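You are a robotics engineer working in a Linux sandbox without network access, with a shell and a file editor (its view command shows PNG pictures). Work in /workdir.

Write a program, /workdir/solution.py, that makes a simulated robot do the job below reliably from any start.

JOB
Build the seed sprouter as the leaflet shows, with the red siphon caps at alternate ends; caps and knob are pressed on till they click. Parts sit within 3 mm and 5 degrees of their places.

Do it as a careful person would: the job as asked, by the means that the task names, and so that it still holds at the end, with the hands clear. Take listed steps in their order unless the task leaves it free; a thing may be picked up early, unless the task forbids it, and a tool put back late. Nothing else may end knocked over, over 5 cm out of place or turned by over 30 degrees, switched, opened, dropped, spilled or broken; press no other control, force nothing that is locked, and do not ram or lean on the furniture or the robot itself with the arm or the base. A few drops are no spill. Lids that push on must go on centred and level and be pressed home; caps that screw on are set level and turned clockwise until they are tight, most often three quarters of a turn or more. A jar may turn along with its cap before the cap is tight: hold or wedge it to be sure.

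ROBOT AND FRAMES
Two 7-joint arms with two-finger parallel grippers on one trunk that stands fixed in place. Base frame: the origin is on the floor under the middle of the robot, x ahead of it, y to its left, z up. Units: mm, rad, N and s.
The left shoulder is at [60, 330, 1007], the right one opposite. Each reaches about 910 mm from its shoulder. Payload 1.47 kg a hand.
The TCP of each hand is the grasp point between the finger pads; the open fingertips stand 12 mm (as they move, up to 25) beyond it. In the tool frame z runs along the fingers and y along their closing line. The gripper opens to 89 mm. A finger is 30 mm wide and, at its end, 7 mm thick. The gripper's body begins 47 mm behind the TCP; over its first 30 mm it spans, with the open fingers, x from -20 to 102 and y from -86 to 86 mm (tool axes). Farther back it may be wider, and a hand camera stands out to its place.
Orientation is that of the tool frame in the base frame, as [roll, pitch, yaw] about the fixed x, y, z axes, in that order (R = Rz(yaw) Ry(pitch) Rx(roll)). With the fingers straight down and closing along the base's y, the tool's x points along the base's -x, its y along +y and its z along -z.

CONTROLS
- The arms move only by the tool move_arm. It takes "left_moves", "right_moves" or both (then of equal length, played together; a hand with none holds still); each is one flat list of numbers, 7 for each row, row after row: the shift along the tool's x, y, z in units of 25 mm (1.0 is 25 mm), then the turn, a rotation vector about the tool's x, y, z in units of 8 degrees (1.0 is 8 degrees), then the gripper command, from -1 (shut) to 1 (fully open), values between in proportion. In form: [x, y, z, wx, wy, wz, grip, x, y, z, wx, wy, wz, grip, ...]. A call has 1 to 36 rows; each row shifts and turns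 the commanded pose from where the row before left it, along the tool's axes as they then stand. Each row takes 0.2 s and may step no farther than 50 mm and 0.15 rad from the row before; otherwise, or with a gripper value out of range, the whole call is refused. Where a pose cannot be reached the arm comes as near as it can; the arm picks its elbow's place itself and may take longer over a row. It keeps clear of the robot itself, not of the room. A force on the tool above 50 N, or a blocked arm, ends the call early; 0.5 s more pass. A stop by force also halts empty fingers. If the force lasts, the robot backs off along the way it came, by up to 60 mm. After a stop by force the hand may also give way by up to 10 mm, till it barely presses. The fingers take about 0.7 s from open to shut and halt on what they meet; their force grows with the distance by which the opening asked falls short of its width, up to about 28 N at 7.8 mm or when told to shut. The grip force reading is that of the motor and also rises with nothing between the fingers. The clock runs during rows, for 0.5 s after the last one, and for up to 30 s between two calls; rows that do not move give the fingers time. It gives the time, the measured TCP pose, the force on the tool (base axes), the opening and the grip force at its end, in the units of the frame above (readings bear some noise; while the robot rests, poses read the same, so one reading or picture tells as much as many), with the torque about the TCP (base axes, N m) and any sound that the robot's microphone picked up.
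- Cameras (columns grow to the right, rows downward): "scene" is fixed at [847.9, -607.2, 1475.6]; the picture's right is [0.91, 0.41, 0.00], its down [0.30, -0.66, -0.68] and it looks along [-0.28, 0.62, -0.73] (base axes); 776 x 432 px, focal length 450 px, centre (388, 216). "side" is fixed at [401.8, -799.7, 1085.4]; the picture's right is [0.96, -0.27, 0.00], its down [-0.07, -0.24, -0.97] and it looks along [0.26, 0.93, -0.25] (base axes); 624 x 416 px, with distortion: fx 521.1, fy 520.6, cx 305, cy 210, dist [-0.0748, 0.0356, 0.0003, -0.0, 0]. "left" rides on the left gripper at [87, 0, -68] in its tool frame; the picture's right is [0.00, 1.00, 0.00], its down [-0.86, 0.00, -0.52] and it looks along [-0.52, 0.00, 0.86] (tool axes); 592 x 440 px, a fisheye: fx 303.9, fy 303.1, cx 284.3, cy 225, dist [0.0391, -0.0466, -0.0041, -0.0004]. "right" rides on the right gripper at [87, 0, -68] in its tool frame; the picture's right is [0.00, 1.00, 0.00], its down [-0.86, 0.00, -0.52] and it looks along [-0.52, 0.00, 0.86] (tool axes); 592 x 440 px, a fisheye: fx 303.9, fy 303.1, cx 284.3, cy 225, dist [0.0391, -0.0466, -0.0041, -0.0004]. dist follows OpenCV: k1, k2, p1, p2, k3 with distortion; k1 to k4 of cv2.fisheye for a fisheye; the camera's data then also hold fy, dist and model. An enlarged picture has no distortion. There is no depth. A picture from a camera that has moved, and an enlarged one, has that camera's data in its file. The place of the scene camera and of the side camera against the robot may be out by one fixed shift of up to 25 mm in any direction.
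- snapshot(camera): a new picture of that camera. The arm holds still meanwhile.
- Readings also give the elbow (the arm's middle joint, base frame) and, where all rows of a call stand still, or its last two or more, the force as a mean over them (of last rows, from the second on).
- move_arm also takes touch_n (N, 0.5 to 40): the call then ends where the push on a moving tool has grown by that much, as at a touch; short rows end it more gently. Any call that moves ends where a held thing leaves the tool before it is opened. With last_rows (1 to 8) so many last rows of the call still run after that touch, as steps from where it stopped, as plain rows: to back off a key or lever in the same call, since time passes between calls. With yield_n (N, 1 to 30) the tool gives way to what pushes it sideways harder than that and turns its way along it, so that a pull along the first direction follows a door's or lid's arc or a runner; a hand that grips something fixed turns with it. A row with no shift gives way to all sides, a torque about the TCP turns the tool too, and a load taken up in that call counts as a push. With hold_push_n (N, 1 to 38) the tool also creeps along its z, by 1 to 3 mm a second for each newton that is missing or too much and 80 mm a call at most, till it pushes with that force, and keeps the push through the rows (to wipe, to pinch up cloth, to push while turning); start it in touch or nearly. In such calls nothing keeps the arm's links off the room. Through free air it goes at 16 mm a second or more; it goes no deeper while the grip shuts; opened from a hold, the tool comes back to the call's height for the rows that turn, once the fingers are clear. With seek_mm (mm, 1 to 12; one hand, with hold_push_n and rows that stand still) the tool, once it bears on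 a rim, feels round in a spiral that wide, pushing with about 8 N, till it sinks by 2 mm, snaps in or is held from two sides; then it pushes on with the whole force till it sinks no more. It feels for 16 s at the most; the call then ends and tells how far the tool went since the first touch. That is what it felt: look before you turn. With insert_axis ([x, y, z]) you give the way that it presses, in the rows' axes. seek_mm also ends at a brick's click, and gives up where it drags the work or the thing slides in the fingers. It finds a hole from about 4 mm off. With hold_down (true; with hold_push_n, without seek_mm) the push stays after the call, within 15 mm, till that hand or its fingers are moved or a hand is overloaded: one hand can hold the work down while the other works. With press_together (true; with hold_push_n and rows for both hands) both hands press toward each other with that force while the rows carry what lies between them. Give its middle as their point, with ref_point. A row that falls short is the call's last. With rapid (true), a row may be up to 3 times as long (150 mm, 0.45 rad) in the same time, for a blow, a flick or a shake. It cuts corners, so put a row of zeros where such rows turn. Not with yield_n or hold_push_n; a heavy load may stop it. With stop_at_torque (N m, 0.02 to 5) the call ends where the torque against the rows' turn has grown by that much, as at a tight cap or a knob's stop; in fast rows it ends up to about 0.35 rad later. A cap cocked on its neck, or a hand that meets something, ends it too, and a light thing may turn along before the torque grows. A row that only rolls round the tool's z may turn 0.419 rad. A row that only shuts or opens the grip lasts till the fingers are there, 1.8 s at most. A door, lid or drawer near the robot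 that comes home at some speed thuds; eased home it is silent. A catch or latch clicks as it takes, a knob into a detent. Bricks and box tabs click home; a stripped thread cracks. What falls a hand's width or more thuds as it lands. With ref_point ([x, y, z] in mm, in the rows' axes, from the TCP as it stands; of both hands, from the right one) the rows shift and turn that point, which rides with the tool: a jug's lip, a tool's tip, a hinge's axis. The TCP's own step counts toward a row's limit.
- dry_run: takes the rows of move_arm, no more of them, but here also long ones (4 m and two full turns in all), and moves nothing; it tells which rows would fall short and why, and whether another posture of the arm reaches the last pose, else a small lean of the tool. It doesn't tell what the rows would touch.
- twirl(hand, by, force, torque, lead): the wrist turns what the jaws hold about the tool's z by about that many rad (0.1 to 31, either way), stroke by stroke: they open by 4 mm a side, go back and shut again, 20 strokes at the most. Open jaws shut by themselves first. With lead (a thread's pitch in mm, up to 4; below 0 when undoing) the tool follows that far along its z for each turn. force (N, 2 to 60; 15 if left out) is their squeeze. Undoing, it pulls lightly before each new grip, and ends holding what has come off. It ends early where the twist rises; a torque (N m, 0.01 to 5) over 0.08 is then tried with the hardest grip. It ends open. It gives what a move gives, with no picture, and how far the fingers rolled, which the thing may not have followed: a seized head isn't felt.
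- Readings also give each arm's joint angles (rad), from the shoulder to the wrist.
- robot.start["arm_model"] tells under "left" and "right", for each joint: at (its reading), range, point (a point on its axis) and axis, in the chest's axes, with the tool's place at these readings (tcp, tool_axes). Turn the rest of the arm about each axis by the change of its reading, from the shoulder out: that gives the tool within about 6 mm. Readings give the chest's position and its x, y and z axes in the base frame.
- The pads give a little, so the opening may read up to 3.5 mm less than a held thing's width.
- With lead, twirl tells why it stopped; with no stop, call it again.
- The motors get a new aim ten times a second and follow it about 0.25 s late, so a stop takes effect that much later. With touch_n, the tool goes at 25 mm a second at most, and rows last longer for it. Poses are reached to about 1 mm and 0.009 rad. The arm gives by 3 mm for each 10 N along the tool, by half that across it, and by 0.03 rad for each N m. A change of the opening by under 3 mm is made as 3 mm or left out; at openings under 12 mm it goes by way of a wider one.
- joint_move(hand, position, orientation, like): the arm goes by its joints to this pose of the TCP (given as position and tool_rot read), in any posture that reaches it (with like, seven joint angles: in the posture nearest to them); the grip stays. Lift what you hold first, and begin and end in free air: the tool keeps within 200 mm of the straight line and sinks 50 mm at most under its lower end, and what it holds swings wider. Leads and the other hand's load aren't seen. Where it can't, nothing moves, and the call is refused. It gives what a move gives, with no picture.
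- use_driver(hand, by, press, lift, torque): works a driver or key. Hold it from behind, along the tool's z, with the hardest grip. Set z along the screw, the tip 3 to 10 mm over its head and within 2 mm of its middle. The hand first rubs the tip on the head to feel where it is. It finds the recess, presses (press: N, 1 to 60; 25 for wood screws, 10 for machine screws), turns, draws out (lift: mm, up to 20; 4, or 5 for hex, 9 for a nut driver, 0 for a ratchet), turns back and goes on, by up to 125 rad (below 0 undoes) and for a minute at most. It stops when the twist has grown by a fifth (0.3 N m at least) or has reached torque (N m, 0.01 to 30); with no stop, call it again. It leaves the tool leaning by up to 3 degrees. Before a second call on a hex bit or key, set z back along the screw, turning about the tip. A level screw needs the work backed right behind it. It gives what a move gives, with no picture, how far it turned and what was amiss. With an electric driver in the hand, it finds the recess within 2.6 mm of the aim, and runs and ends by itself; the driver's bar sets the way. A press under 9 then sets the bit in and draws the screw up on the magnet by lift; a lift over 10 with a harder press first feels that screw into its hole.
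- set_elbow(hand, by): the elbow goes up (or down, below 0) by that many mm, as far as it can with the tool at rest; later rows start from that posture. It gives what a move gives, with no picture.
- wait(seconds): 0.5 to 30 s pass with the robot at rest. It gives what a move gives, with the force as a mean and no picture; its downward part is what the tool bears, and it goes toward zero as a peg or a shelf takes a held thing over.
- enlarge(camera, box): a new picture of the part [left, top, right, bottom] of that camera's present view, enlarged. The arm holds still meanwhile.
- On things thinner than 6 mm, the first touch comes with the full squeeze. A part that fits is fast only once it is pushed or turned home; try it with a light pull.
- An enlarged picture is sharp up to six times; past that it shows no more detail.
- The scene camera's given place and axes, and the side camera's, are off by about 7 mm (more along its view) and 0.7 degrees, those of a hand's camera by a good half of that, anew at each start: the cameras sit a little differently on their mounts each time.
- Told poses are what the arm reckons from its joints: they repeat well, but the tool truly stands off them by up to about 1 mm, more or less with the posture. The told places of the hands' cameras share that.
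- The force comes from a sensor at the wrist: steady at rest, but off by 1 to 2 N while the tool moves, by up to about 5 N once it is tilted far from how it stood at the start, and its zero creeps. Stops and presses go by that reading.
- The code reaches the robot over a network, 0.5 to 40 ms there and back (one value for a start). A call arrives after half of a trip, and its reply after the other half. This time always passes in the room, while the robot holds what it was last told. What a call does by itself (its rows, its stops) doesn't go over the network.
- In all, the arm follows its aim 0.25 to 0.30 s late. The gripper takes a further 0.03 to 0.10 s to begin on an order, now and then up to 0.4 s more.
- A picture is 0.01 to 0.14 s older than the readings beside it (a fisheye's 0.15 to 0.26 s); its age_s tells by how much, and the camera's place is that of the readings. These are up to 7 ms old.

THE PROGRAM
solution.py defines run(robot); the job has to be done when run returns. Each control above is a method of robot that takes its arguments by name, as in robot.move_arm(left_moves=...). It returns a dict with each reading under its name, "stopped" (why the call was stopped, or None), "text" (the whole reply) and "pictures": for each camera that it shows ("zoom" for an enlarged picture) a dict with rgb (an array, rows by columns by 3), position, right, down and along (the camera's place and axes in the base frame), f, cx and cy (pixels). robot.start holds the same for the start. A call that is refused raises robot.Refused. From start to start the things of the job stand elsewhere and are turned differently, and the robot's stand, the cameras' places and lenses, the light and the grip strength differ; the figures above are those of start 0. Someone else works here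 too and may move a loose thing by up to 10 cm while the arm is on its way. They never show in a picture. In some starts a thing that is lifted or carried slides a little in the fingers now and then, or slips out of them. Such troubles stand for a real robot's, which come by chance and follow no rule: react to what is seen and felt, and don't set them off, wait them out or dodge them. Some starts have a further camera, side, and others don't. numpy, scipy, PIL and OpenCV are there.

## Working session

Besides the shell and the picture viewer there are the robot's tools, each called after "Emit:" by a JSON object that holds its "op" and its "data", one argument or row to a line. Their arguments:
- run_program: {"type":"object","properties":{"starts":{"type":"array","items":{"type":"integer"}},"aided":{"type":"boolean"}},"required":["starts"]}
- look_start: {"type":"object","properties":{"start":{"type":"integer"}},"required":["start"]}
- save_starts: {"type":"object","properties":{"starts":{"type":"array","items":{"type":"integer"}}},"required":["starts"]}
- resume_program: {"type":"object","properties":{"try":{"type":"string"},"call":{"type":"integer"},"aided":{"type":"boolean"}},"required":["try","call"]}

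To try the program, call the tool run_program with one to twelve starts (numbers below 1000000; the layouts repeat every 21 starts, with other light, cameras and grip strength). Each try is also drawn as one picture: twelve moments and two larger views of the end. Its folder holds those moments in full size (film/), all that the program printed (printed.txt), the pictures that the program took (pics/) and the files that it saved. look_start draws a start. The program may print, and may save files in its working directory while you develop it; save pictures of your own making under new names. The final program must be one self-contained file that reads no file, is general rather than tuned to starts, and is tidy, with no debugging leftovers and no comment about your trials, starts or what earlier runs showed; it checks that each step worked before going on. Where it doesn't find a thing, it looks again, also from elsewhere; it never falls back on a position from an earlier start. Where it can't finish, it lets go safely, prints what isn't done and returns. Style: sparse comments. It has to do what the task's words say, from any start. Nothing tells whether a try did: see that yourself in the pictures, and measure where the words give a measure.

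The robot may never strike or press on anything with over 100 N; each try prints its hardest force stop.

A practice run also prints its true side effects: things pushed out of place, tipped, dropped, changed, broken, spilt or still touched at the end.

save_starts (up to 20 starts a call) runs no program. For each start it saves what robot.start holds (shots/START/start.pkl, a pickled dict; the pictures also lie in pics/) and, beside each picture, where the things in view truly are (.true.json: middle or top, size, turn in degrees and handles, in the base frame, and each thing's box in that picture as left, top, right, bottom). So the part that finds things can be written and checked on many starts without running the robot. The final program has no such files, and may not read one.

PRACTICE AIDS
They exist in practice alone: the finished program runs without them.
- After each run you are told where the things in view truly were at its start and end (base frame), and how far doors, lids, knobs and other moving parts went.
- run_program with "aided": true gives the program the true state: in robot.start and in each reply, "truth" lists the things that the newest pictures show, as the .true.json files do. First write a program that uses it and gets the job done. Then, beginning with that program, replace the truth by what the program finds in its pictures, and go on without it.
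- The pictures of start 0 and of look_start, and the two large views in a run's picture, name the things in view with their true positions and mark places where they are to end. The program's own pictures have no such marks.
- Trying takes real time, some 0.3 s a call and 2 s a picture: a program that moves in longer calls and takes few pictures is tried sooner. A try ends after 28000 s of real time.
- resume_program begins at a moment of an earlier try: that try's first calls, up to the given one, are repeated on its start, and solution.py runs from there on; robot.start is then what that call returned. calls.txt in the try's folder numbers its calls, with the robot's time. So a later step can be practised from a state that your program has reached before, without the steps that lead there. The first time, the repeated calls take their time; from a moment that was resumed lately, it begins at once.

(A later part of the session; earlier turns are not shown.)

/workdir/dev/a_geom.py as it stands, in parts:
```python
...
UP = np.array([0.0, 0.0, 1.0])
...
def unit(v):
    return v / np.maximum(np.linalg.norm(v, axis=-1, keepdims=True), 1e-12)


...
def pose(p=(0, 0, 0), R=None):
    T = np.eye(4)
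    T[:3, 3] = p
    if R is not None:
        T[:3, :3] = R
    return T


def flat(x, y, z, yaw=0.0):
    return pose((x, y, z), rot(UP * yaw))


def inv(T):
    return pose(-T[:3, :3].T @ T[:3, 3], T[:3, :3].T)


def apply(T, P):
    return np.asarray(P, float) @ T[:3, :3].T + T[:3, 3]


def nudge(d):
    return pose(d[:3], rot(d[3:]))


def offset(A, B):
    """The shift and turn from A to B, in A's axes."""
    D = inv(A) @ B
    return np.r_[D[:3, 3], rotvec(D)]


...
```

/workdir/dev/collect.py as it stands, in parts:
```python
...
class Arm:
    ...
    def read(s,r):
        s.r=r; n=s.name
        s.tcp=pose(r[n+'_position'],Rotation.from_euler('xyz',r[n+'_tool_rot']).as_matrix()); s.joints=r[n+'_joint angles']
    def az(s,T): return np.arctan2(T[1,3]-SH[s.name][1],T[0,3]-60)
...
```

View /tmp/m.png

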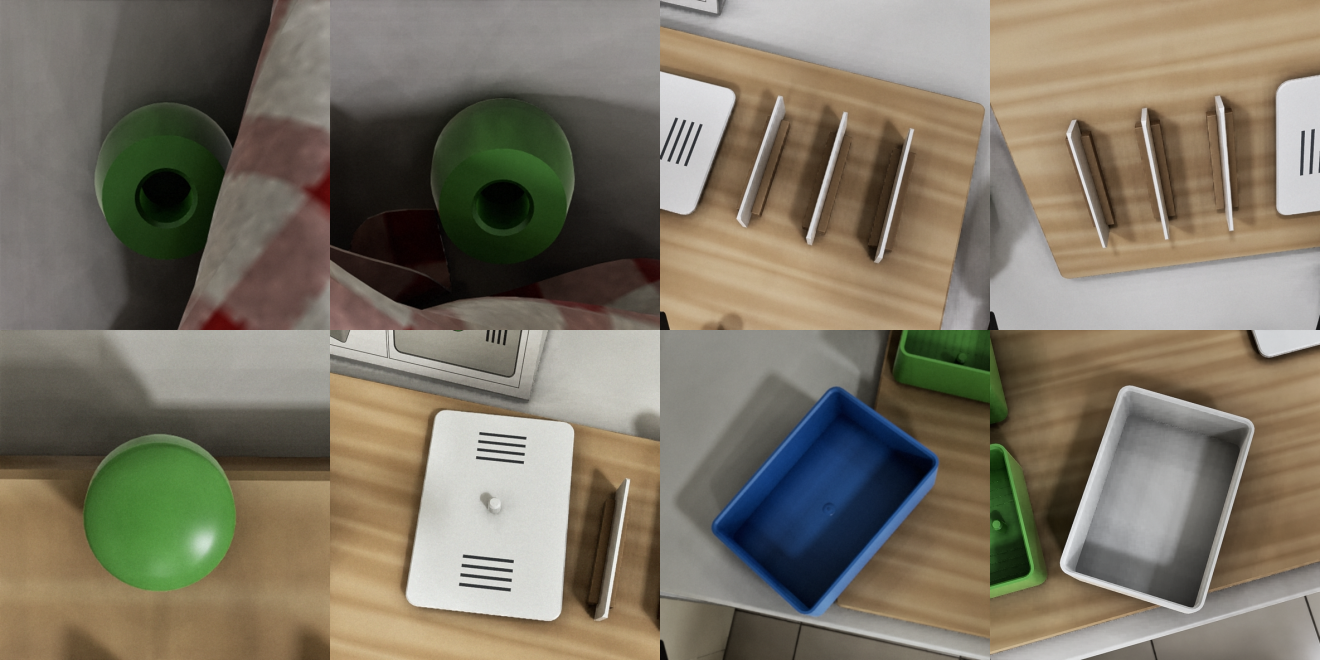

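```bash
cd /workdir; cat > dev/b_shapes.py <<'E'


# Parts. Each has its origin in the middle of its underside, z up; a tray's post is at its +x end.

def outline(a, b, r, arcs, along_x, along_y):
    """Corner points of a rounded rectangle with half sizes a and b, anticlockwise."""
    centres = np.array([(1, 1), (-1, 1), (-1, -1), (1, -1), (1, 1)]) * (a - r, b - r)
    points = []
    for k in range(4):
        turns = (k + np.arange(arcs + 1) / max(arcs, 1)) * np.pi / 2
        arc = r * np.c_[np.cos(turns), np.sin(turns)]
        steps = along_y if k % 2 else along_x
        points += list(centres[k] + arc[:-1])
        points += [centres[k] + (centres[k + 1] - centres[k]) * i / steps + arc[-1] for i in range(steps)]
    return np.array(points)


def lofted(rings, arcs, along_x=0, along_y=0):
    """Edges of the surface through the rings (a, b, r, z, kind), listed from the bottom up and inward.

    An edge is (start, end, normal of one face, normal of the other, sharp, within the outline).
    """
    V = np.array([np.c_[p, np.full(len(p), z)] for a, b, r, z, _ in rings
                  for p in [outline(a, b, r, arcs, along_x, along_y)]])
    W = np.roll(V, -1, axis=1)
    N = unit(np.cross(W[:-1] - V[:-1], V[1:] - V[:-1]))
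    ends = np.broadcast_to(UP, V[:1].shape)
    N = np.concatenate([-ends, N, ends])
    edges = []
    for i, (*_, kind) in enumerate(rings):
        for j in range(V.shape[1]):
            if kind != "hidden":
                edges.append((V[i, j], W[i, j], N[i, j], N[i + 1, j], kind != "smooth", kind == "inner"))
            if i and kind != "inner" and "hidden" != kind and N[i, j] @ N[i, j - 1] < 0.9999:
                count = int(np.ceil(np.linalg.norm(V[i, j] - V[i - 1, j]) / 7))
                cuts = np.linspace(V[i - 1, j], V[i, j], count + 1)
                edges += [(p, q, N[i, j - 1], N[i, j], arcs == 0, False) for p, q in zip(cuts, cuts[1:])]
    return edges


def turned(profile, arcs):
    return lofted([(r, r, r, z, kind) for r, z, kind in profile], arcs)


def container(foot, height):
    return lofted([(68, 48, 8, foot, "sharp"), (68, 48, 8, height, "sharp"),
                   (66.3, 46.3, 6.3, height, "inner"), (65, 45, 5, height - 1.3, "inner"),
                   (65, 45, 5, foot + 2, "hidden")], 3, 10, 7)


def lid_edges():
    edges = lofted([(68, 48, 8, 4, "sharp"), (68, 48, 8, 7, "sharp")], 3, 10, 7)
    for x in (-48, -42, -36, -30, 30, 36, 42, 48):
        for side in (-1, 1):
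            for y in (-15, -5, 5):
                p = np.array([x + side * 1.0, y, 7.0])
                edges.append((p, p + (0, 10, 0), UP, np.array([-side * 0.01, 0, -1.0]), True, False))
    return edges


class Shape:
    def __init__(self, name, colour, half, height, edges):
        self.name, self.colour, self.height = name, colour, height
        self.half = np.array([*half, height / 2])
        self.middle = UP * height / 2
        self.start, self.end, self.n1, self.n2, self.sharp, self.inner = map(np.array, zip(*edges))

    def box(self, T, margin=0.0):
        return T @ pose(self.middle), self.half + margin


BASIN = Shape("drip basin", "white", (68, 48), 40, container(0, 40))
TRAY = Shape("seed tray", "green", (68, 48), 38, container(4, 38))
TANK = Shape("water tank", "blue", (68, 48), 38, container(4, 38))
LID = Shape("lid", "white", (68, 48), 7, lid_edges())
DIVIDER = Shape("divider", "white", (1.5, 44.5), 24,
                lofted([(1.5, 44.5, 0, 0, "sharp"), (1.5, 44.5, 0, 24, "sharp")], 0, 1, 14))
CAP = Shape("siphon cap", "red", (8, 8), 16, turned([(8, 0, "sharp"), (8, 14, "sharp"), (6, 16, "sharp")], 3))
KNOB = Shape("knob", "green", (13, 13), 22,
             turned([(10.5, 0, "sharp"), (13, 14, "smooth"), (12.5, 19, "smooth"), (9, 22, "smooth")], 8))
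E
cat > dev/c_vision.py <<'E'


# Pictures and the fitting of shapes to their edges.

def ramp(x, low, high):
    return np.clip((x - low) / (high - low), 0, 1)


def likeness(rgb, colour):
    """How well colours match a named one, from 0 to 1."""
    r, g, b = np.moveaxis(np.log(np.maximum(rgb, 0) + 8.0), -1, 0)
    if colour == "green":
        return ramp(np.minimum(g - r, g - b), 0.06, 0.2)
    if colour == "blue":
        return ramp(np.minimum(b - r - 0.15, b - g), 0.05, 0.2)
    if colour == "red":
        return ramp(r - np.maximum(g, b), 0.55, 0.85)
    if colour == "wood":
        return ramp(r - b, 0.25, 0.4) * ramp(r - g, 0.0, 0.08) * ramp(r - g, 0.6, 0.45) * ramp(g - b, 0.05, 0.15)
    if colour == "black":
        return ramp(np.maximum(np.maximum(r, g), b), 4.2, 3.9)
    spread = np.maximum(np.maximum(r, g), b) - np.minimum(np.minimum(r, g), b)
    return ramp(spread, 0.36, 0.2) * ramp(g, 3.7, 4.1)


def camera_pose(picture):
    axes = np.array([picture["right"], picture["down"], picture["along"]], float).T
    return pose(picture["position"], Rotation.from_matrix(axes).as_matrix())


class View:
    """A picture with the pose of its camera (in the base frame, or in the tool's for a held thing)."""

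    def __init__(self, picture, camera, balance=1.0):
        self.picture, self.camera = picture, camera
        self.rgb = (picture["rgb"] * balance).astype(np.float32)
        self.eye = camera[:3, 3]
        self.blurs = {}

    def project(self, P):
        c = self.picture
        x, y, z = np.moveaxis((np.asarray(P, float) - self.eye) @ self.camera[:3, :3], -1, 0)
        if c.get("model") == "fisheye":
            r = np.hypot(x, y) + 1e-9
            t = np.minimum(np.arctan2(r, z), 1.3)
            scale = t * np.polyval([*c["dist"][::-1], 1], t * t) / r
        else:
            scale = 1 / np.maximum(z, 1e-3)
        return np.stack([c["cx"] - 0.5 + c["f"] * x * scale, c["cy"] - 0.5 + c.get("fy", c["f"]) * y * scale], -1)

    def shows(self, uv, border=2):
        h, w = self.rgb.shape[:2]
        return (uv > border).all(-1) & (uv < (w - 1 - border, h - 1 - border)).all(-1)

    def sample(self, uv, blur=0.0):
        blur = round(2 * blur) / 2
        if blur not in self.blurs:
            self.blurs[blur] = cv2.GaussianBlur(self.rgb, (0, 0), blur) if blur else self.rgb
        uv = np.clip(uv, -9, 9999).astype(np.float32)
        return cv2.remap(self.blurs[blur], uv[..., 0], uv[..., 1], cv2.INTER_LINEAR, borderMode=cv2.BORDER_REPLICATE)

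    def hidden(self, P, boxes):
        """Whether one of the boxes (pose, half sizes) stands between the camera and each point."""
        out = np.zeros(P.shape[:-1], bool)
        for T, half in boxes:
            eye = apply(inv(T), self.eye)
            ray = apply(inv(T), P) - eye
            ray = np.where(np.abs(ray) < 1e-9, 1e-9, ray)
            a, b = (-half - eye) / ray, (half - eye) / ray
            enter, leave = np.minimum(a, b).max(-1), np.maximum(a, b).min(-1)
            out |= (enter < leave) & (enter < 1) & (leave > 0)
        return out


def edge_clues(view, shape, T, reach, boxes):
    """Seeks steps in colour within reach (mm) of each visible edge.

    Gives how each edge moves with the pose, the steps' offsets (both in mm across the line of
    sight), the steps' weights, the size of a pixel, and which edges were used.
    """
    local = (shape.start + shape.end) / 2
    sight = unit(apply(inv(T), view.eye) - local)
    facing1, facing2 = (shape.n1 * sight).sum(1) > 0, (shape.n2 * sight).sum(1) > 0
    contour = facing1 != facing2
    P = apply(T, local)
    a, b = view.project(apply(T, shape.start)), view.project(apply(T, shape.end))
    used = (contour | (facing1 & shape.sharp)) & view.shows(a) & view.shows(b) & (np.linalg.norm(b - a, axis=1) > 0.7)
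    used &= ~view.hidden(P, boxes)
    if reach > 4:
        used &= ~shape.inner
    index = np.flatnonzero(used)
    if not len(index):
        return np.zeros((0, 6)), np.zeros((0, 39)), np.zeros((0, 39)), np.zeros(0), index
    local, P, a, b = local[index], P[index], a[index], b[index]
    outer = (contour & ~shape.inner)[index]
    across = unit(b - a)[:, ::-1] * (1, -1)
    centre = view.project(P)
    grad = np.stack([((view.project(P + 0.1 * e) - centre) * across).sum(1) * 10 for e in T[:3, :3].T], 1)
    sign = np.where((grad * unit(shape.n1 + shape.n2)[index]).sum(1) < 0, -1, 1)[:, None]
    pixel = 1 / np.linalg.norm(grad, axis=1)
    across, grad = across * sign, grad * sign * pixel[:, None]
    step = max(reach / np.median(pixel), 4.0) / 20
    blur = max(0.5, 0.7 * step)
    margin = int(np.ceil(2.0 * max(step, 1.0) / step))
    offsets = np.arange(-20 - margin, 21 + margin) * step
    spots = a[:, None] + (b - a)[:, None] * np.linspace(0.1, 0.9, 7)[:, None]
    uv = spots[:, :, None] + across[:, None, None] * offsets[:, None]
    profile = view.sample(uv.reshape(-1, len(offsets), 2), blur).reshape(len(index), 7, -1, 3).mean(1)
    half = max(1, int(round(0.8 / step)))
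    mid = np.arange(margin, margin + 41)
    change = np.linalg.norm(profile[:, mid + half] - profile[:, mid - half], axis=2)
    contrast = change / (np.linalg.norm(profile[:, mid], axis=2) + 40)
    match = likeness(profile, shape.colour)
    inside, outside = match[:, mid - margin], match[:, mid + margin]
    gate = np.where(outer[:, None], inside * (1 - (0.85 if reach > 4 else 0.5) * outside), np.minimum(inside, outside))
    low, top, high = change[:, :-2], change[:, 1:-1], change[:, 2:]
    peak = (top > low) & (top >= high)
    shift = np.where(peak, 0.5 * (low - high) / np.minimum(low - 2 * top + high, -1e-6), 0)
    weight = peak * (gate * contrast ** 2 / (contrast ** 2 + 0.06 ** 2))[:, 1:-1]
    where = (offsets[mid[1:-1]] + shift * step) * pixel[:, None]
    return np.c_[grad, np.cross(local, grad)], where, weight, pixel, index


def spread(shift, height, tilt, turn):
    """Confidence in a pose from its uncertainties in mm and degrees, as an inverse covariance."""
    return np.diag(1 / np.r_[shift, shift, height, np.radians([tilt, tilt, turn])] ** 2)


class Fit:
    """The pose at which a shape's edges best match those in the views, starting from a guess."""

    def __init__(self, views, shape, guess, trust, reaches, boxes=(), start=None):
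        self.pose = guess if start is None else start
        for reach in reaches:
            clues = [edge_clues(view, shape, self.pose, reach, boxes) for view in views]
            J, where, weight, pixel, self.edges = map(np.concatenate, zip(*clues))
            before = offset(guess, self.pose)
            d = np.zeros(6)
            for share in (0.45, 0.3, 0.2, 0.14, 0.1, 0.1):
                sigma = np.maximum(share * reach, 0.6 * pixel)
                miss = where - (J @ d)[:, None]
                odds = weight * np.exp(-0.5 * (miss / sigma[:, None]) ** 2)
                total = odds.sum(1)
                self.miss = (odds * miss).sum(1) / (total + 1e-9)
                self.support = total / (total + 0.15)
                w = self.support / (1.5 * sigma) ** 2
                self.info = J.T @ (J * w[:, None])
                d = d + np.linalg.solve(self.info + trust, J.T @ (w * self.miss) - trust @ (before + d))
            self.pose = self.pose @ nudge(d)
        self.count = len(self.edges)
        self.score = odds.max(1, initial=0).sum() / max(self.count, 1)
E
cat > dev/t.py <<'E'
import pickle,glob,sys,os
for f in sorted(glob.glob('/workdir/dev/[a-h]_*.py')): exec(compile(open(f).read(),f,'exec'))
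np.set_printoptions(precision=2,suppress=True,linewidth=170)
def draw(view,shape,T,fit=None,scale=1,img=None,gamma=0.7):
    im=(255*(view.rgb/255).clip(0,1)**gamma).astype('uint8') if img is None else img
    if scale!=1 and img is None: im=cv2.resize(im,None,fx=scale,fy=scale,interpolation=cv2.INTER_CUBIC)
    idx=edge_clues(view,shape,T,2,())[4]
    for i in idx:
        a,b=[(view.project(apply(T,p))+.5)*scale-.5 for p in (shape.start[i]*.75+shape.end[i]*.25,shape.start[i]*.25+shape.end[i]*.75)]
        cv2.line(im,tuple(np.int32(a*16)),tuple(np.int32(b*16)),(255,0,255),1,cv2.LINE_AA,4)
    return im
def show(ims,cols,size=None,out='/tmp/m.png'):
    if size: ims=[cv2.resize(i,(size,int(size*i.shape[0]/i.shape[1])),interpolation=cv2.INTER_AREA) for i in ims]
    h=max(i.shape[0] for i in ims); w=max(i.shape[1] for i in ims)
    W=np.zeros((h*((len(ims)+cols-1)//cols),w*cols,3),'uint8')
    for k,i in enumerate(ims): W[k//cols*h:k//cols*h+i.shape[0],k%cols*w:k%cols*w+i.shape[1]]=i
    cv2.imwrite(out,W[...,::-1])
def things(L):
    T={(t['name'],tuple(t['centre'])):t for l in L for t in l[4]}
    return [t for k,t in sorted(T.items())]
def tpose(t): return flat(*t['centre'][:2],t['centre'][2]-t['size'][2]/2,np.radians(t['yaw']))
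E
cat > /tmp/x.py <<'E'
exec(open('/workdir/dev/t.py').read())
import time
from scipy.optimize import least_squares
CAL={}
for s in (0,4,14):
    L=pickle.load(open(f'/workdir/runs/006_start{s}/log.pkl','rb'))
    tr=[t for t in things(L) if t['name']=='seed tray'][0]
    ims=[];F=[]
    for l in L:
        if l[0]!='cal_tray': continue
        v=View(l[3],camera_pose(l[3])); t0=time.time()
        f=Fit([v],TRAY,tpose(tr),spread(20,10,10,20),(12,6,3,1.5,1.5))
        print(s,offset(tpose(tr),f.pose)*[1,1,1,57.3,57.3,57.3],round(f.score,2),f.count,round(time.time()-t0,2), np.sqrt(np.diag(np.linalg.inv(f.info)))*[1,1,1,57.3,57.3,57.3])
        ims.append(draw(v,TRAY,f.pose)); F.append((v,f))
    def res(x):
        X=nudge(x[:6]);T=tpose(tr)@nudge(x[6:])
        return np.concatenate([offset(v.camera@X@inv(v.camera)@f.pose,T)*[1,1,1,150,150,150] for v,f in F])
    r=least_squares(res,np.zeros(12)); print('X',r.x[:6]*[1,1,1,57.3,57.3,57.3],'T',r.x[6:]*[1,1,1,57.3,57.3,57.3]); print(r.fun.reshape(-1,6))
    ring=np.round(TRAY.start[:,2],1)*1000+np.round(np.maximum(abs(TRAY.start[:,0])-20,abs(TRAY.start[:,1])),1)
    for v,f in F:
        k=ring[f.edges]; print({float(u):round(float(np.median(f.miss[(k==u)&(f.support>.5)])),2) for u in np.unique(k) if ((k==u)&(f.support>.5)).sum()>6})
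    if s==4: show(ims[:2],2)
E
python3 /tmp/x.py
```

```text
0 [-0.27  1.68 -4.09  0.46  0.42  0.19] 0.51 138 0.02 [0.13 0.19 0.15 0.39 0.37 0.06]
0 [ 0.58 -1.02 -3.45  2.79 -0.07  0.25] 0.41 162 0.02 [0.07 0.14 0.16 0.12 0.18 0.12]
0 [-1.75 -2.23 -4.84 -0.14 -1.74  0.36] 0.35 157 0.02 [0.14 0.15 0.22 0.29 0.18 0.07]
0 [-1.13 -2.22 -4.02 -0.03 -0.63  0.06] 0.54 138 0.02 [0.13 0.18 0.19 0.32 0.3  0.06]
0 [-1.48  0.86 -3.8  -0.24  0.41  0.08] 0.5 138 0.02 [0.12 0.15 0.19 0.29 0.21 0.06]
X [-3.65 -3.04 -5.29 -1.06  0.61 -1.17] T [-1.32 -0.43  0.92  0.26 -0.2   1.48]
[[ 0.11 -0.13  0.12  2.27 -0.41  0.18]
 [-0.26 -0.43 -0.4  -3.85 -0.89 -0.17]
 [ 0.54  0.27  0.76  1.58  1.31 -0.57]
 [-0.26  0.08 -0.17 -0.94 -1.18  0.33]
 [-0.13  0.18 -0.3   0.94  1.17  0.24]]
{36744.3: 0.2, 36745.0: 0.18, 38046.3: 0.08, 38046.9: 0.25, 38048.0: 0.18}
{36745.0: 0.12, 38046.3: -0.04, 38048.0: 0.03}
{36745.0: 0.16, 38046.3: 0.01, 38048.0: 0.12}
{36745.0: 0.14, 38046.3: 0.13, 38046.9: 0.21, 38048.0: 0.14}
{36745.0: 0.18, 38045.5: 0.01, 38046.3: 0.08, 38046.9: 0.28, 38048.0: 0.17}
4 [  1.28   0.17 -11.7    0.13  -0.02  -0.45] 0.63 138 0.02 [0.13 0.19 0.14 0.39 0.35 0.06]
4 [ 1.96 -5.61 -9.16  2.61 -0.67  0.15] 0.41 162 0.02 [0.08 0.14 0.16 0.12 0.19 0.12]
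4 [ -2.81  -1.9  -11.    -0.59  -1.4   -0.1 ] 0.43 157 0.02 [0.12 0.13 0.2  0.26 0.17 0.07]
4 [ -0.19   0.48 -11.25  -0.03   0.14  -0.42] 0.59 138 0.02 [0.13 0.18 0.2  0.34 0.3  0.06]
4 [  3.9    0.41 -11.04   0.15  -0.    -0.44] 0.6 138 0.02 [0.12 0.15 0.2  0.29 0.21 0.07]
X [ -0.29  -1.86 -11.93  -0.65   0.26  -1.94] T [ 0.94 -0.14  0.18  0.32 -0.16  1.62]
[[-0.26 -0.06  0.25  2.14 -0.06  0.29]
 [ 0.26 -0.25 -0.55 -4.07 -0.94 -0.6 ]
 [ 0.26  0.09  0.33  1.29  1.13 -0.35]
 [-0.18  0.17 -0.05 -0.81 -1.49  0.28]
 [-0.08  0.03  0.02  1.45  1.36  0.38]]
{36744.3: 0.2, 36745.0: 0.13, 38045.5: -0.04, 38046.3: 0.06, 38046.9: 0.23, 38048.0: 0.13}
{36745.0: 0.11, 38046.3: -0.09, 38048.0: 0.09}
{36745.0: 0.12, 38046.3: -0.03, 38048.0: 0.05}
{36744.3: 0.09, 36745.0: 0.11, 38045.5: 0.03, 38046.3: 0.14, 38046.9: 0.18, 38048.0: 0.12}
{36745.0: 0.14, 38045.5: -0.01, 38046.3: 0.08, 38046.9: 0.2, 38048.0: 0.14}
14 [ 1.77  1.96  1.63 -0.03 -0.06  0.08] 0.67 138 0.01 [0.11 0.18 0.13 0.35 0.32 0.06]
14 [ 2.1   2.83  0.34  2.6  -0.67  0.46] 0.39 162 0.02 [0.07 0.13 0.15 0.12 0.17 0.11]
14 [ 1.88 -2.13 -0.58 -0.35 -0.96  0.3 ] 0.41 157 0.02 [0.1  0.13 0.17 0.26 0.16 0.07]
14 [ 0.01 -3.36  1.67 -0.02 -0.08  0.1 ] 0.72 138 0.02 [0.11 0.16 0.17 0.3  0.27 0.06]
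14 [-2.77  1.84  0.8  -0.01 -0.29  0.07] 0.63 138 0.02 [0.11 0.14 0.17 0.29 0.21 0.06]
X [-2.45 -0.7   1.84 -0.52  0.25 -1.24] T [-0.39 -0.18 -0.63  0.33 -0.26  1.43]
[[-0.17  0.03 -0.32  2.31 -0.27  0.22]
 [-0.15 -0.32 -0.12 -4.62 -0.35 -0.44]
 [ 0.64  0.2   1.18  1.15  0.35 -0.24]
 [-0.32 -0.06 -0.73 -0.31 -1.15  0.18]
 [ 0.    0.13  0.    1.47  1.41  0.28]]
{36744.3: 0.09, 36745.0: 0.1, 38045.5: -0.05, 38046.3: 0.06, 38046.9: 0.21, 38048.0: 0.1}
{4048.0: 0.01, 36745.0: 0.24, 38046.3: -0.03, 38048.0: 0.08}
{36745.0: 0.1, 38046.3: -0.11, 38048.0: 0.03}
{36744.3: 0.02, 36745.0: 0.1, 38045.5: 0.0, 38046.3: 0.09, 38046.9: 0.18, 38048.0: 0.08}
{36745.0: 0.11, 38045.5: 0.03, 38046.3: 0.06, 38046.9: 0.2, 38048.0: 0.1}
```

View /tmp/m.png

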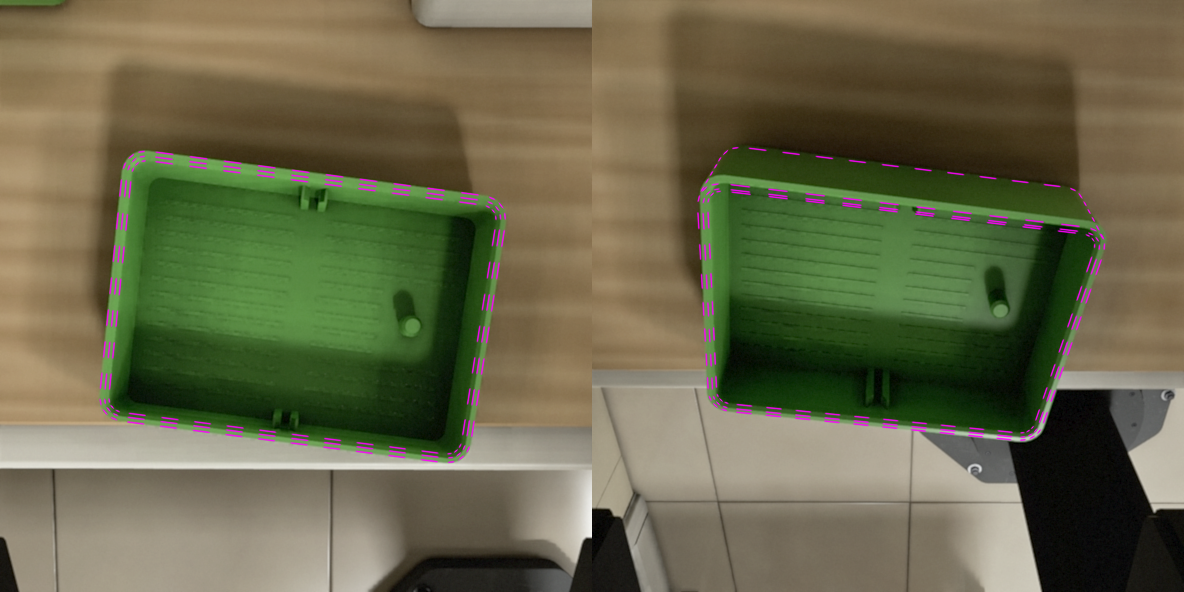

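```bash
cat > /tmp/x.py <<'E'
exec(open('/workdir/dev/t.py').read())
s=4
L=pickle.load(open(f'/workdir/runs/006_start{s}/log.pkl','rb'))
tr=[t for t in things(L) if t['name']=='seed tray'][0]
l=[l for l in L if l[0]=='cal_tray'][1]
RIM=Shape('r','green',(68,48),38,lofted([(68, 48, 8, 37, "hidden"), (68, 48, 8, 38, "sharp"),(66.3, 46.3, 6.3, 38, "inner"), (65, 45, 5, 36.7, "inner"),(65, 45, 5, 6, "hidden")], 3, 10, 7))
v=View(l[3],camera_pose(l[3])@nudge(np.array([0,-2,-11.5,0,0,0])))
f=Fit([v],RIM,tpose(tr),spread(20,10,1,20),(6,3,1.5,1.5))
print(offset(tpose(tr),f.pose)*[1,1,1,57.3,57.3,57.3],f.score)
a=draw(v,TRAY,f.pose,scale=3,gamma=.5); b=draw(v,RIM,f.pose,scale=3,gamma=.5)
show([a[380:780,280:880],b[480:880,1000:1600]],2)
E
python3 /tmp/x.py
```

```text
[ 1.    2.24 -1.63  2.36 -0.37 -0.15] 0.4468889709932131
```

View /tmp/m.png

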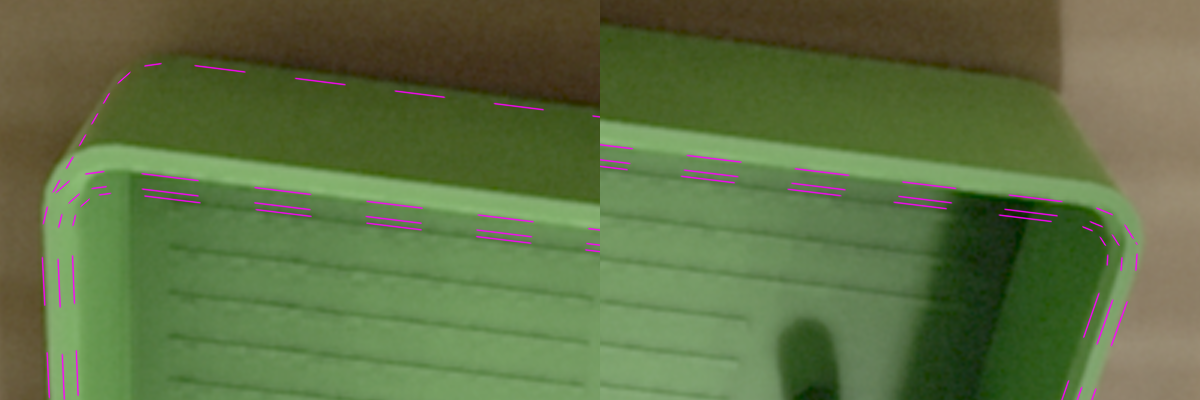

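```bash
cd /workdir; python3 - <<'E'
s=open('dev/c_vision.py').read()
s=s.replace('''        return np.zeros((0, 6)), np.zeros((0, 39)), np.zeros((0, 39)), np.zeros(0), index''','''        return np.zeros((0, 6)), np.zeros((0, 4)), np.zeros((0, 4)), np.zeros(0), index''')
s=s.replace('''    if reach > 4:
        used &= ~shape.inner
''','''    if reach > 7:
        used &= contour & ~shape.inner
''')
s=s.replace('''    sign = np.where((grad * unit(shape.n1 + shape.n2)[index]).sum(1) < 0, -1, 1)[:, None]
''','''    n1, n2 = shape.n1[index], shape.n2[index]
    outward = np.where(contour[index, None], n1 + n2, (n1 - n2) * np.where(n1[:, 2:] < n2[:, 2:], 1, -1))
    sign = np.where((grad * outward).sum(1) < 0, -1, 1)[:, None]
''')
s=s.replace('''    change = np.linalg.norm(profile[:, mid + half] - profile[:, mid - half], axis=2)
''','''    slope = profile[:, mid + half] - profile[:, mid - half]
    change = np.linalg.norm(slope, axis=2)
''')
s=s.replace('''    gate = np.where(outer[:, None], inside * (1 - (0.85 if reach > 4 else 0.5) * outside), np.minimum(inside, outside))
''','''    lit_from_above = np.where(slope.sum(2) < 0, 1.0, 0.4)
    gate = np.where(outer[:, None], inside * (1 - outside * (0.85 if reach > 7 else 0.6)),
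                    np.minimum(inside, outside) * lit_from_above)
''')
s=s.replace('''    return np.c_[grad, np.cross(local, grad)], where, weight, pixel, index
''','''    best = np.argsort(-weight, axis=1)[:, :4]
    where, weight = np.take_along_axis(where, best, 1), np.take_along_axis(weight, best, 1)
    return np.c_[grad, np.cross(local, grad)], where, weight, pixel, index
''')
i=s.index('class Fit:')
s=s[:i]+'''class Fit:
    """The pose at which a shape's edges best match those in the views, starting from a guess."""

    def __init__(self, views, shape, guess, trust, reaches, boxes=(), start=None, tries=60):
        random = np.random.default_rng(0)
        self.pose = guess if start is None else start
        for stage, reach in enumerate(reaches, 1):
            clues = [edge_clues(view, shape, self.pose, reach, boxes) for view in views]
            J, where, weight, pixel, self.edges = map(np.concatenate, zip(*clues))
            before = offset(guess, self.pose)
            room = np.linalg.inv(J.T @ J / max(len(J), 1) * (4 / reach) ** 2 + trust)
            d = random.standard_normal((1 if stage == len(reaches) else tries, 6)) @ np.linalg.cholesky(room).T
            d *= np.linspace(0, 1.2, len(d))[:, None]
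            for share in (0.25, 0.18, 0.13, 0.1, 0.08, 0.08):
                sigma = np.maximum(share * reach, 0.6 * pixel)
                miss = where - (d @ J.T)[..., None]
                odds = weight * np.exp(-0.5 * (miss / sigma[:, None]) ** 2)
                total = odds.sum(2)
                miss = (odds * miss).sum(2) / (total + 1e-9)
                support = total / (total + 0.15)
                w = support / (1.5 * sigma) ** 2
                info = J.T @ (J * w[..., None])
                pull = (w * miss) @ J - (before + d) @ trust
                d = d + np.linalg.solve(info + trust, pull[..., None])[..., 0]
            merit = np.log1p(odds.max(2) / 0.15).sum(1) - ((before + d) @ trust * (before + d)).sum(1)
            best = np.argmax(merit)
            self.pose = self.pose @ nudge(d[best])
        self.count = len(self.edges)
        self.info, self.miss, self.support, self.merit = info[best], miss[best], support[best], merit[best]
        self.score = self.support.sum() / max(self.count, 1)
'''
open('dev/c_vision.py','w').write(s)
E
cat > /tmp/x.py <<'E'
exec(open('/workdir/dev/t.py').read())
import time
from scipy.optimize import least_squares
D=[1,1,1,57.3,57.3,57.3]
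for foot in (4,5,6,7):
  TRAY=Shape("seed tray", "green", (68, 48), 38, container(foot, 38))
  for s in (0,4,14):
    L=pickle.load(open(f'/workdir/runs/006_start{s}/log.pkl','rb'))
    tr=[t for t in things(L) if t['name']=='seed tray'][0]
    F=[]
    for l in L:
        if l[0]!='cal_tray': continue
        v=View(l[3],camera_pose(l[3])); t0=time.time()
        f=Fit([v],TRAY,tpose(tr),spread(20,10,10,20),(14,8,5,3,1.5,1.5))
        F.append((v,f))
    def res(x):
        X=nudge(x[:6]);T=tpose(tr)@nudge(x[6:])
        return np.concatenate([offset(v.camera@X@inv(v.camera)@f.pose,T)*[1,1,1,150,150,150] for v,f in F])
    r=least_squares(res,np.zeros(12)); print(foot,s,'X',r.x[:6]*D,'T',r.x[6:]*D,'rms',np.sqrt((r.fun.reshape(-1,6)**2).mean(0)),np.array([f.score for v,f in F]))
print(time.time()-t0)
E
python3 /tmp/x.py
```

```text
4 0 X [-3.6   0.46 -5.25 -0.41  0.55 -0.63] T [-1.11 -0.48  1.51 -0.07 -0.04  0.87] rms [0.19 0.09 0.19 0.32 0.26 0.09] [0.67 0.7  0.6  0.69 0.66]
4 4 X [  0.13   1.68 -12.14  -0.01  -0.02  -0.43] T [ 1.13 -0.23  0.92 -0.03 -0.   -0.02] rms [0.09 0.11 0.22 0.28 0.18 0.06] [0.73 0.72 0.65 0.68 0.68]
4 14 X [-2.28  2.47  2.13  0.08  0.1  -0.27] T [-0.09 -0.23 -0.18 -0.04 -0.16  0.38] rms [0.07 0.06 0.24 0.2  0.09 0.04] [0.74 0.76 0.66 0.76 0.69]
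5 0 X [-3.62  0.32 -5.04 -0.43  0.56 -0.67] T [-1.11 -0.46  1.3  -0.06 -0.04  0.91] rms [0.19 0.12 0.2  0.26 0.23 0.09] [0.67 0.71 0.6  0.69 0.66]
5 4 X [  0.17   1.47 -11.87  -0.04  -0.03  -0.38] T [ 1.12 -0.2   0.65 -0.01  0.   -0.06] rms [0.1  0.11 0.26 0.2  0.21 0.07] [0.73 0.73 0.64 0.68 0.68]
5 14 X [-2.23  2.18  2.48  0.05  0.08 -0.22] T [-0.1  -0.2  -0.54 -0.01 -0.15  0.32] rms [0.07 0.02 0.21 0.09 0.13 0.03] [0.74 0.76 0.66 0.76 0.69]
6 0 X [-3.61  0.18 -4.84 -0.44  0.56 -0.67] T [-1.12 -0.44  1.1  -0.05 -0.04  0.91] rms [0.19 0.14 0.21 0.23 0.23 0.1 ] [0.67 0.7  0.6  0.69 0.66]
6 4 X [  0.2    1.28 -11.62  -0.06  -0.05  -0.34] T [ 1.12 -0.18  0.41  0.    0.01 -0.1 ] rms [0.11 0.12 0.3  0.17 0.23 0.07] [0.73 0.71 0.64 0.68 0.68]
6 14 X [-2.21  2.01  2.71  0.03  0.08 -0.2 ] T [-0.11 -0.17 -0.77  0.01 -0.14  0.3 ] rms [0.07 0.02 0.2  0.14 0.16 0.03] [0.74 0.75 0.66 0.76 0.69]
7 0 X [-3.61  0.29 -4.99 -0.43  0.56 -0.65] T [-1.11 -0.46  1.25 -0.05 -0.04  0.89] rms [0.19 0.12 0.2  0.25 0.24 0.09] [0.67 0.67 0.6  0.69 0.66]
7 4 X [  0.17   1.44 -11.85  -0.04  -0.04  -0.37] T [ 1.13 -0.2   0.64 -0.01 -0.   -0.08] rms [0.1  0.11 0.26 0.2  0.23 0.07] [0.73 0.68 0.64 0.68 0.68]
7 14 X [-2.23  2.17  2.49  0.05  0.08 -0.21] T [-0.1  -0.2  -0.55 -0.01 -0.15  0.31] rms [0.07 0.02 0.21 0.09 0.14 0.03] [0.74 0.74 0.66 0.76 0.69]
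0.054280996322631836
```

```bash
cd /workdir; sed -i 's/container(4, 38)/container(5, 38)/' dev/b_shapes.py; cat > /tmp/x.py <<'E'
exec(open('/workdir/dev/t.py').read())
from scipy.optimize import least_squares
D=[1,1,1,57.3,57.3,57.3]
ims=[];XS={}
for s in (0,4,14):
    L=pickle.load(open(f'/workdir/runs/006_start{s}/log.pkl','rb'))
    tr=[t for t in things(L) if t['name']=='seed tray'][0]
    F=[]
    for l in L:
        if l[0]!='cal_tray': continue
        v=View(l[3],camera_pose(l[3]))
        f=Fit([v],TRAY,tpose(tr),spread(20,10,10,20),(14,8,5,3,1.5,1.5)); F.append((v,f))
    def res(x):
        X=nudge(x[:6]);T=tpose(tr)@nudge(x[6:])
        return np.concatenate([offset(v.camera@X@inv(v.camera)@f.pose,T)*[1,1,1,150,150,150] for v,f in F])
    r=least_squares(res,np.zeros(12)); X=nudge(r.x[:6]); XS[s]=X
    V=[View(v.picture,inv(f.pose)@v.camera) for v,f in F]
    best=[]
    for R in (3.25,3.5,4):
      for h in (17,19,21):
        P=Shape('p','green',(4,4),10,turned([(R,-3,'hidden'),(R,-1,'inner'),(R-1,0,'inner')],3))
        f=Fit(V,P,flat(48,0,h),spread(4,4,.1,.1),(3,2,1,1)); best.append((round(f.merit,1),R,np.round(f.pose[:3,3],2).tolist()))
    print(s,sorted(best)[::-1][:3])
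    l=[l for l in L if l[0]=='fingers' and l[1]=='left'][0]
    v=View(l[3],inv(l[2])@camera_pose(l[3])@X)
    im=cv2.resize((255*(v.rgb/255)**.45).astype('uint8'),None,fx=3,fy=3,interpolation=cv2.INTER_CUBIC)
    for sg in (-1,1):
      for p in [(15,44.4,12),(15,51.4,12),(-15,44.4,12),(-15,44.4,-30),(15,44.4,-30),(15,56.4,4),(15,56.4,-30),(15,51.4,4)]:
        u=(v.project(np.array(p)*[1,sg,1])+.5)*3-.5; cv2.circle(im,tuple(np.int32(u)),3,(255,0,255),-1)
    if s!=0: ims+=[im[580:1320,:560],im[580:1320,-560:]]
pickle.dump(XS,open('/tmp/XS.pkl','wb'))
show(ims,4,400)
E
python3 /tmp/x.py
```

```text
0 [(np.float64(70.4), 4, [50.73, -2.14, 19.72]), (np.float64(69.9), 4, [50.71, -2.15, 19.85]), (np.float64(69.8), 3.5, [50.18, 1.17, 17.1])]
4 [(np.float64(63.7), 3.5, [50.12, -2.04, 15.63]), (np.float64(59.3), 3.5, [49.78, 1.06, 20.03]), (np.float64(59.0), 3.25, [50.85, 0.97, 13.92])]
14 [(np.float64(67.4), 3.5, [49.81, -2.55, 17.76]), (np.float64(66.5), 4, [50.84, -0.2, 15.84]), (np.float64(66.3), 3.25, [49.85, -2.06, 16.8])]
```

View /tmp/m.png

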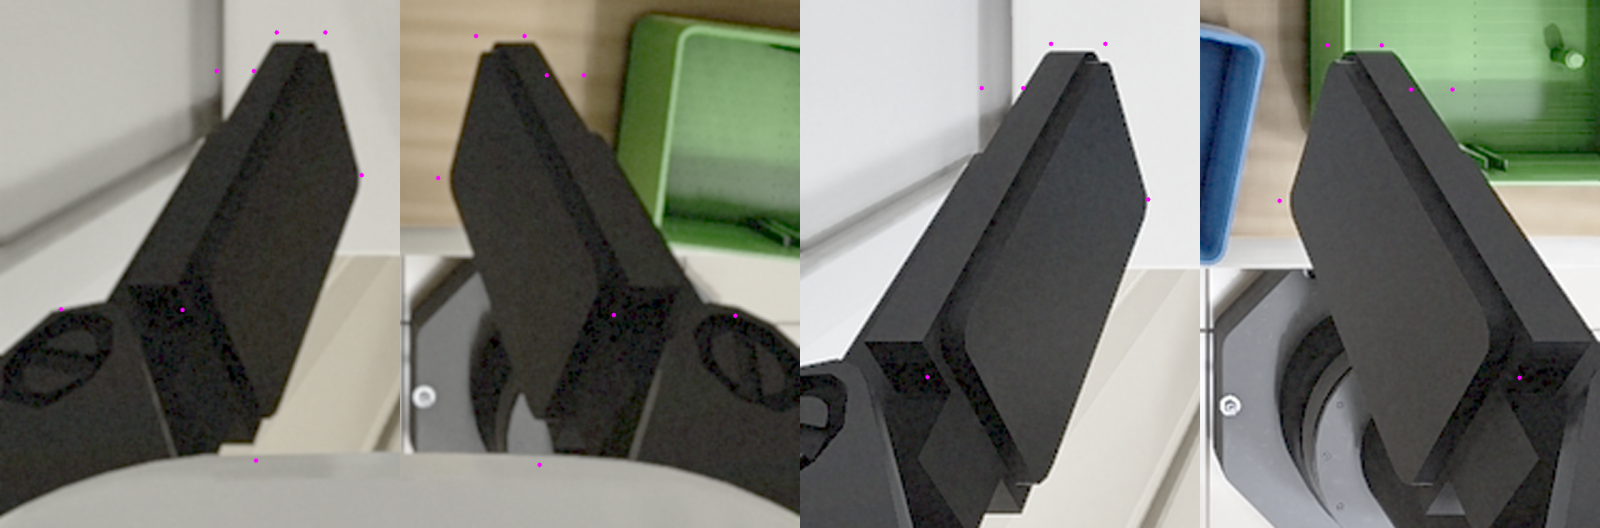

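```bash
cd /workdir; python3 - <<'E'
s=open('dev/b_shapes.py').read()
s=s.replace('''class Shape:''','''def finger_edges():
    """The outline of the open fingers in the tool frame, as the hand's camera sees it."""
    lines = [((15, 51.4, 8), (15, 51.4, -7), (0, 1, 0), (1, 0, 0)),
             ((13.8, 47.0, 11.3), (13.8, 50.6, 11.3), (0, 0, 1), (1, 0, 0)),
             ((10, 44.6, 11), (-10, 44.6, 11), (0, 0, 1), (0, -1, 0)),
             ((-14, 44.6, 6), (-14, 44.6, -22), (-1, 0, 0), (0, -1, 0))]
    edges = []
    for mirror in ((1, 1, 1), (1, -1, 1)):
        for a, b, n1, n2 in np.array(lines, float) * mirror:
            cuts = np.linspace(a, b, 6)
            edges += [(p, q, n1, n2, True, False) for p, q in zip(cuts, cuts[1:])]
    return edges


class Shape:''')
s+='''FINGERS = Shape("fingers", "black", (15, 52), 24, finger_edges())
'''
open('dev/b_shapes.py','w').write(s)
E
cat > /tmp/x.py <<'E'
exec(open('/workdir/dev/t.py').read())
D=[1,1,1,57.3,57.3,57.3]
XS=pickle.load(open('/tmp/XS.pkl','rb'))
ims=[]
for s in (0,4,14):
    L=pickle.load(open(f'/workdir/runs/006_start{s}/log.pkl','rb'))
    l=[l for l in L if l[0]=='fingers' and l[1]=='left'][0]
    v=View(l[3],inv(l[2])@camera_pose(l[3])@XS[s])
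    J,wh,we,px,idx=edge_clues(v,FINGERS,np.eye(4),2.5,())
    print(s,[(round(float(np.median(wh[idx//5==k,0])),2)) for k in range(8)],len(idx),we[:,0].mean().round(2))
def rect(v,T,x0,x1,y0,y1,z,k=14):
    xs,ys=np.meshgrid(np.arange(x0,x1,1/k),np.arange(y1,y0,-1/k))
    im=v.sample(v.project(apply(T,np.dstack([xs,ys,xs*0+z]))))
    im=(255*(im/np.percentile(im,99.9)).clip(0,1)**.8).astype('uint8')
    for x in range(int(x0),int(x1)):
        if x%5==0: im[::4,int((x-x0)*k)]=(255,0,255)
    for y in range(int(y0)+1,int(y1)):
        if y%5==0: im[int((y1-y)*k),::4]=(255,0,255)
    return im
s=4;L=pickle.load(open(f'/workdir/runs/006_start{s}/log.pkl','rb'))
tr=[t for t in things(L) if t['name']=='seed tray'][0]
for l in L:
    if l[0]!='cal_tray': continue
    v=View(l[3],camera_pose(l[3])@XS[s])
    f=Fit([v],TRAY,tpose(tr),spread(20,10,10,20),(14,8,5,3,1.5,1.5))
    ims.append(rect(v,f.pose,39,61,-11,11,17)); print(apply(inv(f.pose),v.eye))
show(ims,5)
E
python3 /tmp/x.py
```

```text
0 [1.3, -0.14, -1.09, -0.45, 0.36, -0.73, -0.63, 0.56] 40 0.81
4 [1.0, 0.66, -0.53, -0.33, -0.11, 0.2, 0.36, 0.92] 40 0.91
14 [0.94, 0.67, -0.16, -0.01, 0.1, 0.48, 0.56, 0.92] 40 0.88
[ -1.06  -3.55 307.61]
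[-17.76 125.07 253.86]
[ 79.63  24.49 273.29]
[ 31.   -31.13 313.74]
[-64.56  -7.11 280.36]
```

View /tmp/m.png

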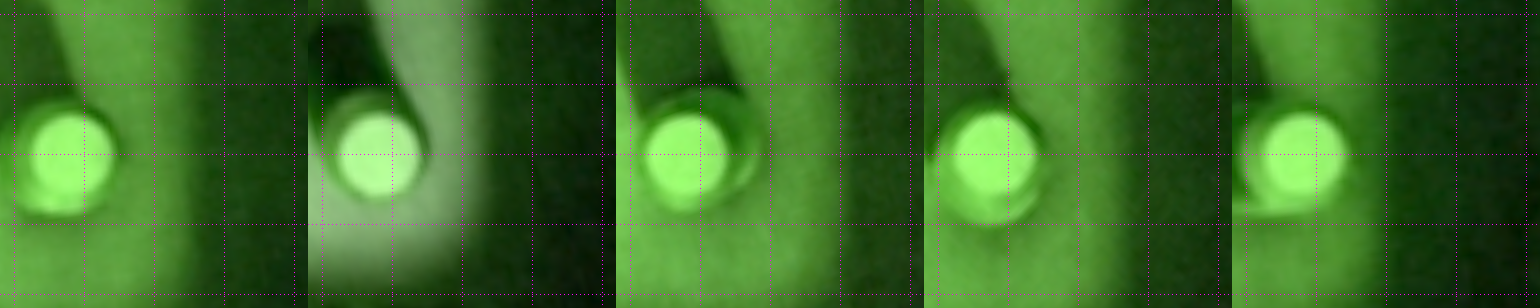

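```bash
cd /workdir; python3 - <<'E'
s=open('dev/b_shapes.py').read()
s=s.replace('(15, 51.4, 8), (15, 51.4, -7)','(15, 52.1, 8), (15, 52.1, -7)').replace('(13.8, 47.0, 11.3), (13.8, 50.6, 11.3)','(13.8, 47.2, 11.7), (13.8, 51, 11.7)').replace('(10, 44.6, 11), (-10, 44.6, 11)','(10, 44.6, 10.8), (-10, 44.6, 10.8)').replace('(-14, 44.6, 6), (-14, 44.6, -22)','(-14.6, 44.6, 6), (-14.6, 44.6, -22)')
open('dev/b_shapes.py','w').write(s)
E
cat >> dev/t.py <<'E'
D=[1,1,1,57.3,57.3,57.3]
def rect(v,T,x0,x1,y0,y1,z,k=14,g=5):
    xs,ys=np.meshgrid(np.arange(x0,x1,1/k),np.arange(y1,y0,-1/k))
    im=v.sample(v.project(apply(T,np.dstack([xs,ys,xs*0+z]))))
    im=(255*(im/np.percentile(im,99.9)).clip(0,1)**.8).astype('uint8')
    for x in range(int(x0),int(x1)):
        if x%g==0: im[::4,int((x-x0)*k)]=(255,0,255)
    for y in range(int(y0)+1,int(y1)):
        if y%g==0: im[int((y1-y)*k),::4]=(255,0,255)
    return im
E
cat > /tmp/x.py <<'E'
exec(open('/workdir/dev/t.py').read())
ims=[]
for s in (0,4,14):
    L=pickle.load(open(f'/workdir/runs/006_start{s}/log.pkl','rb'))
    XX={}
    for h in ('left','right'):
        l=[l for l in L if l[0]=='fingers' and l[1]==h][0]
        C=inv(l[2])@camera_pose(l[3]); v=View(l[3],C)
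        f=Fit([v],FINGERS,np.eye(4),spread(8,8,.4,.4),(12,8,5,3,1.5,1))
        XX[h]=inv(C)@inv(f.pose)@C
        print(s,h,offset(np.eye(4),XX[h])*D,round(f.score,2))
    X=XX['right']
    lid=[t for t in things(L) if t['name']=='sprouter lid'][0]
    O=Shape('l','white',(68,48),7,lofted([(68, 48, 8, 5, "sharp"), (68, 48, 8, 8, "sharp")], 3, 10, 7))
    for l in L:
        if l[0]=='sprouter lid':
            v=View(l[3],camera_pose(l[3])@X); f=Fit([v],O,tpose(lid),spread(20,10,.5,20),(14,8,5,3,1.5,1.5))
            print(' lid',offset(tpose(lid),f.pose)*D,round(f.score,2),apply(inv(f.pose),v.eye))
            if s==0: ims.append(rect(v,f.pose,-10,72,-22,52,8,k=6,g=10))
    for l in L:
        for n,S in (('siphon cap',CAP),('lid knob',KNOB)):
          if l[0]==n and not(s==14 and S is KNOB):
            t=[t for t in things(L) if t['name']==n][0]
            v=View(l[3],camera_pose(l[3])@X); f=Fit([v],S,tpose(t),spread(20,2,.5,3),(8,5,3,1.5,1))
            print(' ',n,offset(tpose(t),f.pose)*D,round(f.score,2))
            if s==4 and abs(l[2][0,0])<.5: ims.append(draw(v,S,f.pose,scale=1.5)[220:670,220:670])
show(ims,4,400)
E
python3 /tmp/x.py
```

```text
0 left [-2.97  0.62 -3.72 -0.05  0.25 -0.17] 0.78
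0 right [ 0.29 -0.19 -2.14 -0.01  0.01 -0.26] 0.86
 lid [ 1.21 -0.72  0.31 -0.11 -0.42 -0.26] 0.72 [ 95.86   9.96 263.44]
 lid [-1.36  1.33  1.83  0.27 -0.07 -0.63] 0.69 [127.08 -43.33 244.83]
  siphon cap [ 0.18  0.62  1.7  -0.16  0.04  1.9 ] 0.62
  siphon cap [ 0.68  0.05  1.3  -0.21  0.04  1.15] 0.64
  lid knob [ 0.31  0.93  3.6   0.08  0.07 -0.02] 0.71
  lid knob [-0.44  0.57  1.32  0.01 -0.05  0.01] 0.61
4 left [ -0.15   1.57 -12.15  -0.01  -0.07  -0.1 ] 0.82
4 right [-0.3  -2.05 -4.86  0.02 -0.08 -0.25] 0.86
 lid [-1.19  0.76 -0.05  0.01  0.17 -0.43] 0.68 [-62.14  70.45 266.27]
 lid [ 0.26 -0.49  0.82 -0.13 -0.04 -0.49] 0.67 [-39.76 130.77 247.12]
  siphon cap [ 0.2   0.32  1.45  0.26 -0.07 -0.  ] 0.59
  siphon cap [ 0.5  -0.12  1.69  0.1   0.24 -0.86] 0.73
  lid knob [-1.14  1.32 -0.53  0.08 -0.02 -0.72] 0.53
  lid knob [-0.49 -0.44  0.34  0.24  0.04  0.14] 0.45
14 left [-2.56  2.16  1.94 -0.07  0.04 -0.07] 0.8
14 right [ 0.53 -2.27 -8.4  -0.02 -0.17 -0.23] 0.86
 lid [-0.42 -0.57  0.92 -0.26  0.04 -0.02] 0.68 [ 43.17 -86.15 269.02]
 lid [-1.76 -1.08  1.49 -0.33 -0.21 -0.03] 0.68 [ -38.65 -110.4   262.24]
  siphon cap [ 0.09  0.    1.02 -0.02 -0.01  0.03] 0.56
  siphon cap [ 0.43 -1.35  0.79 -0.01 -0.02  1.36] 0.64
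```

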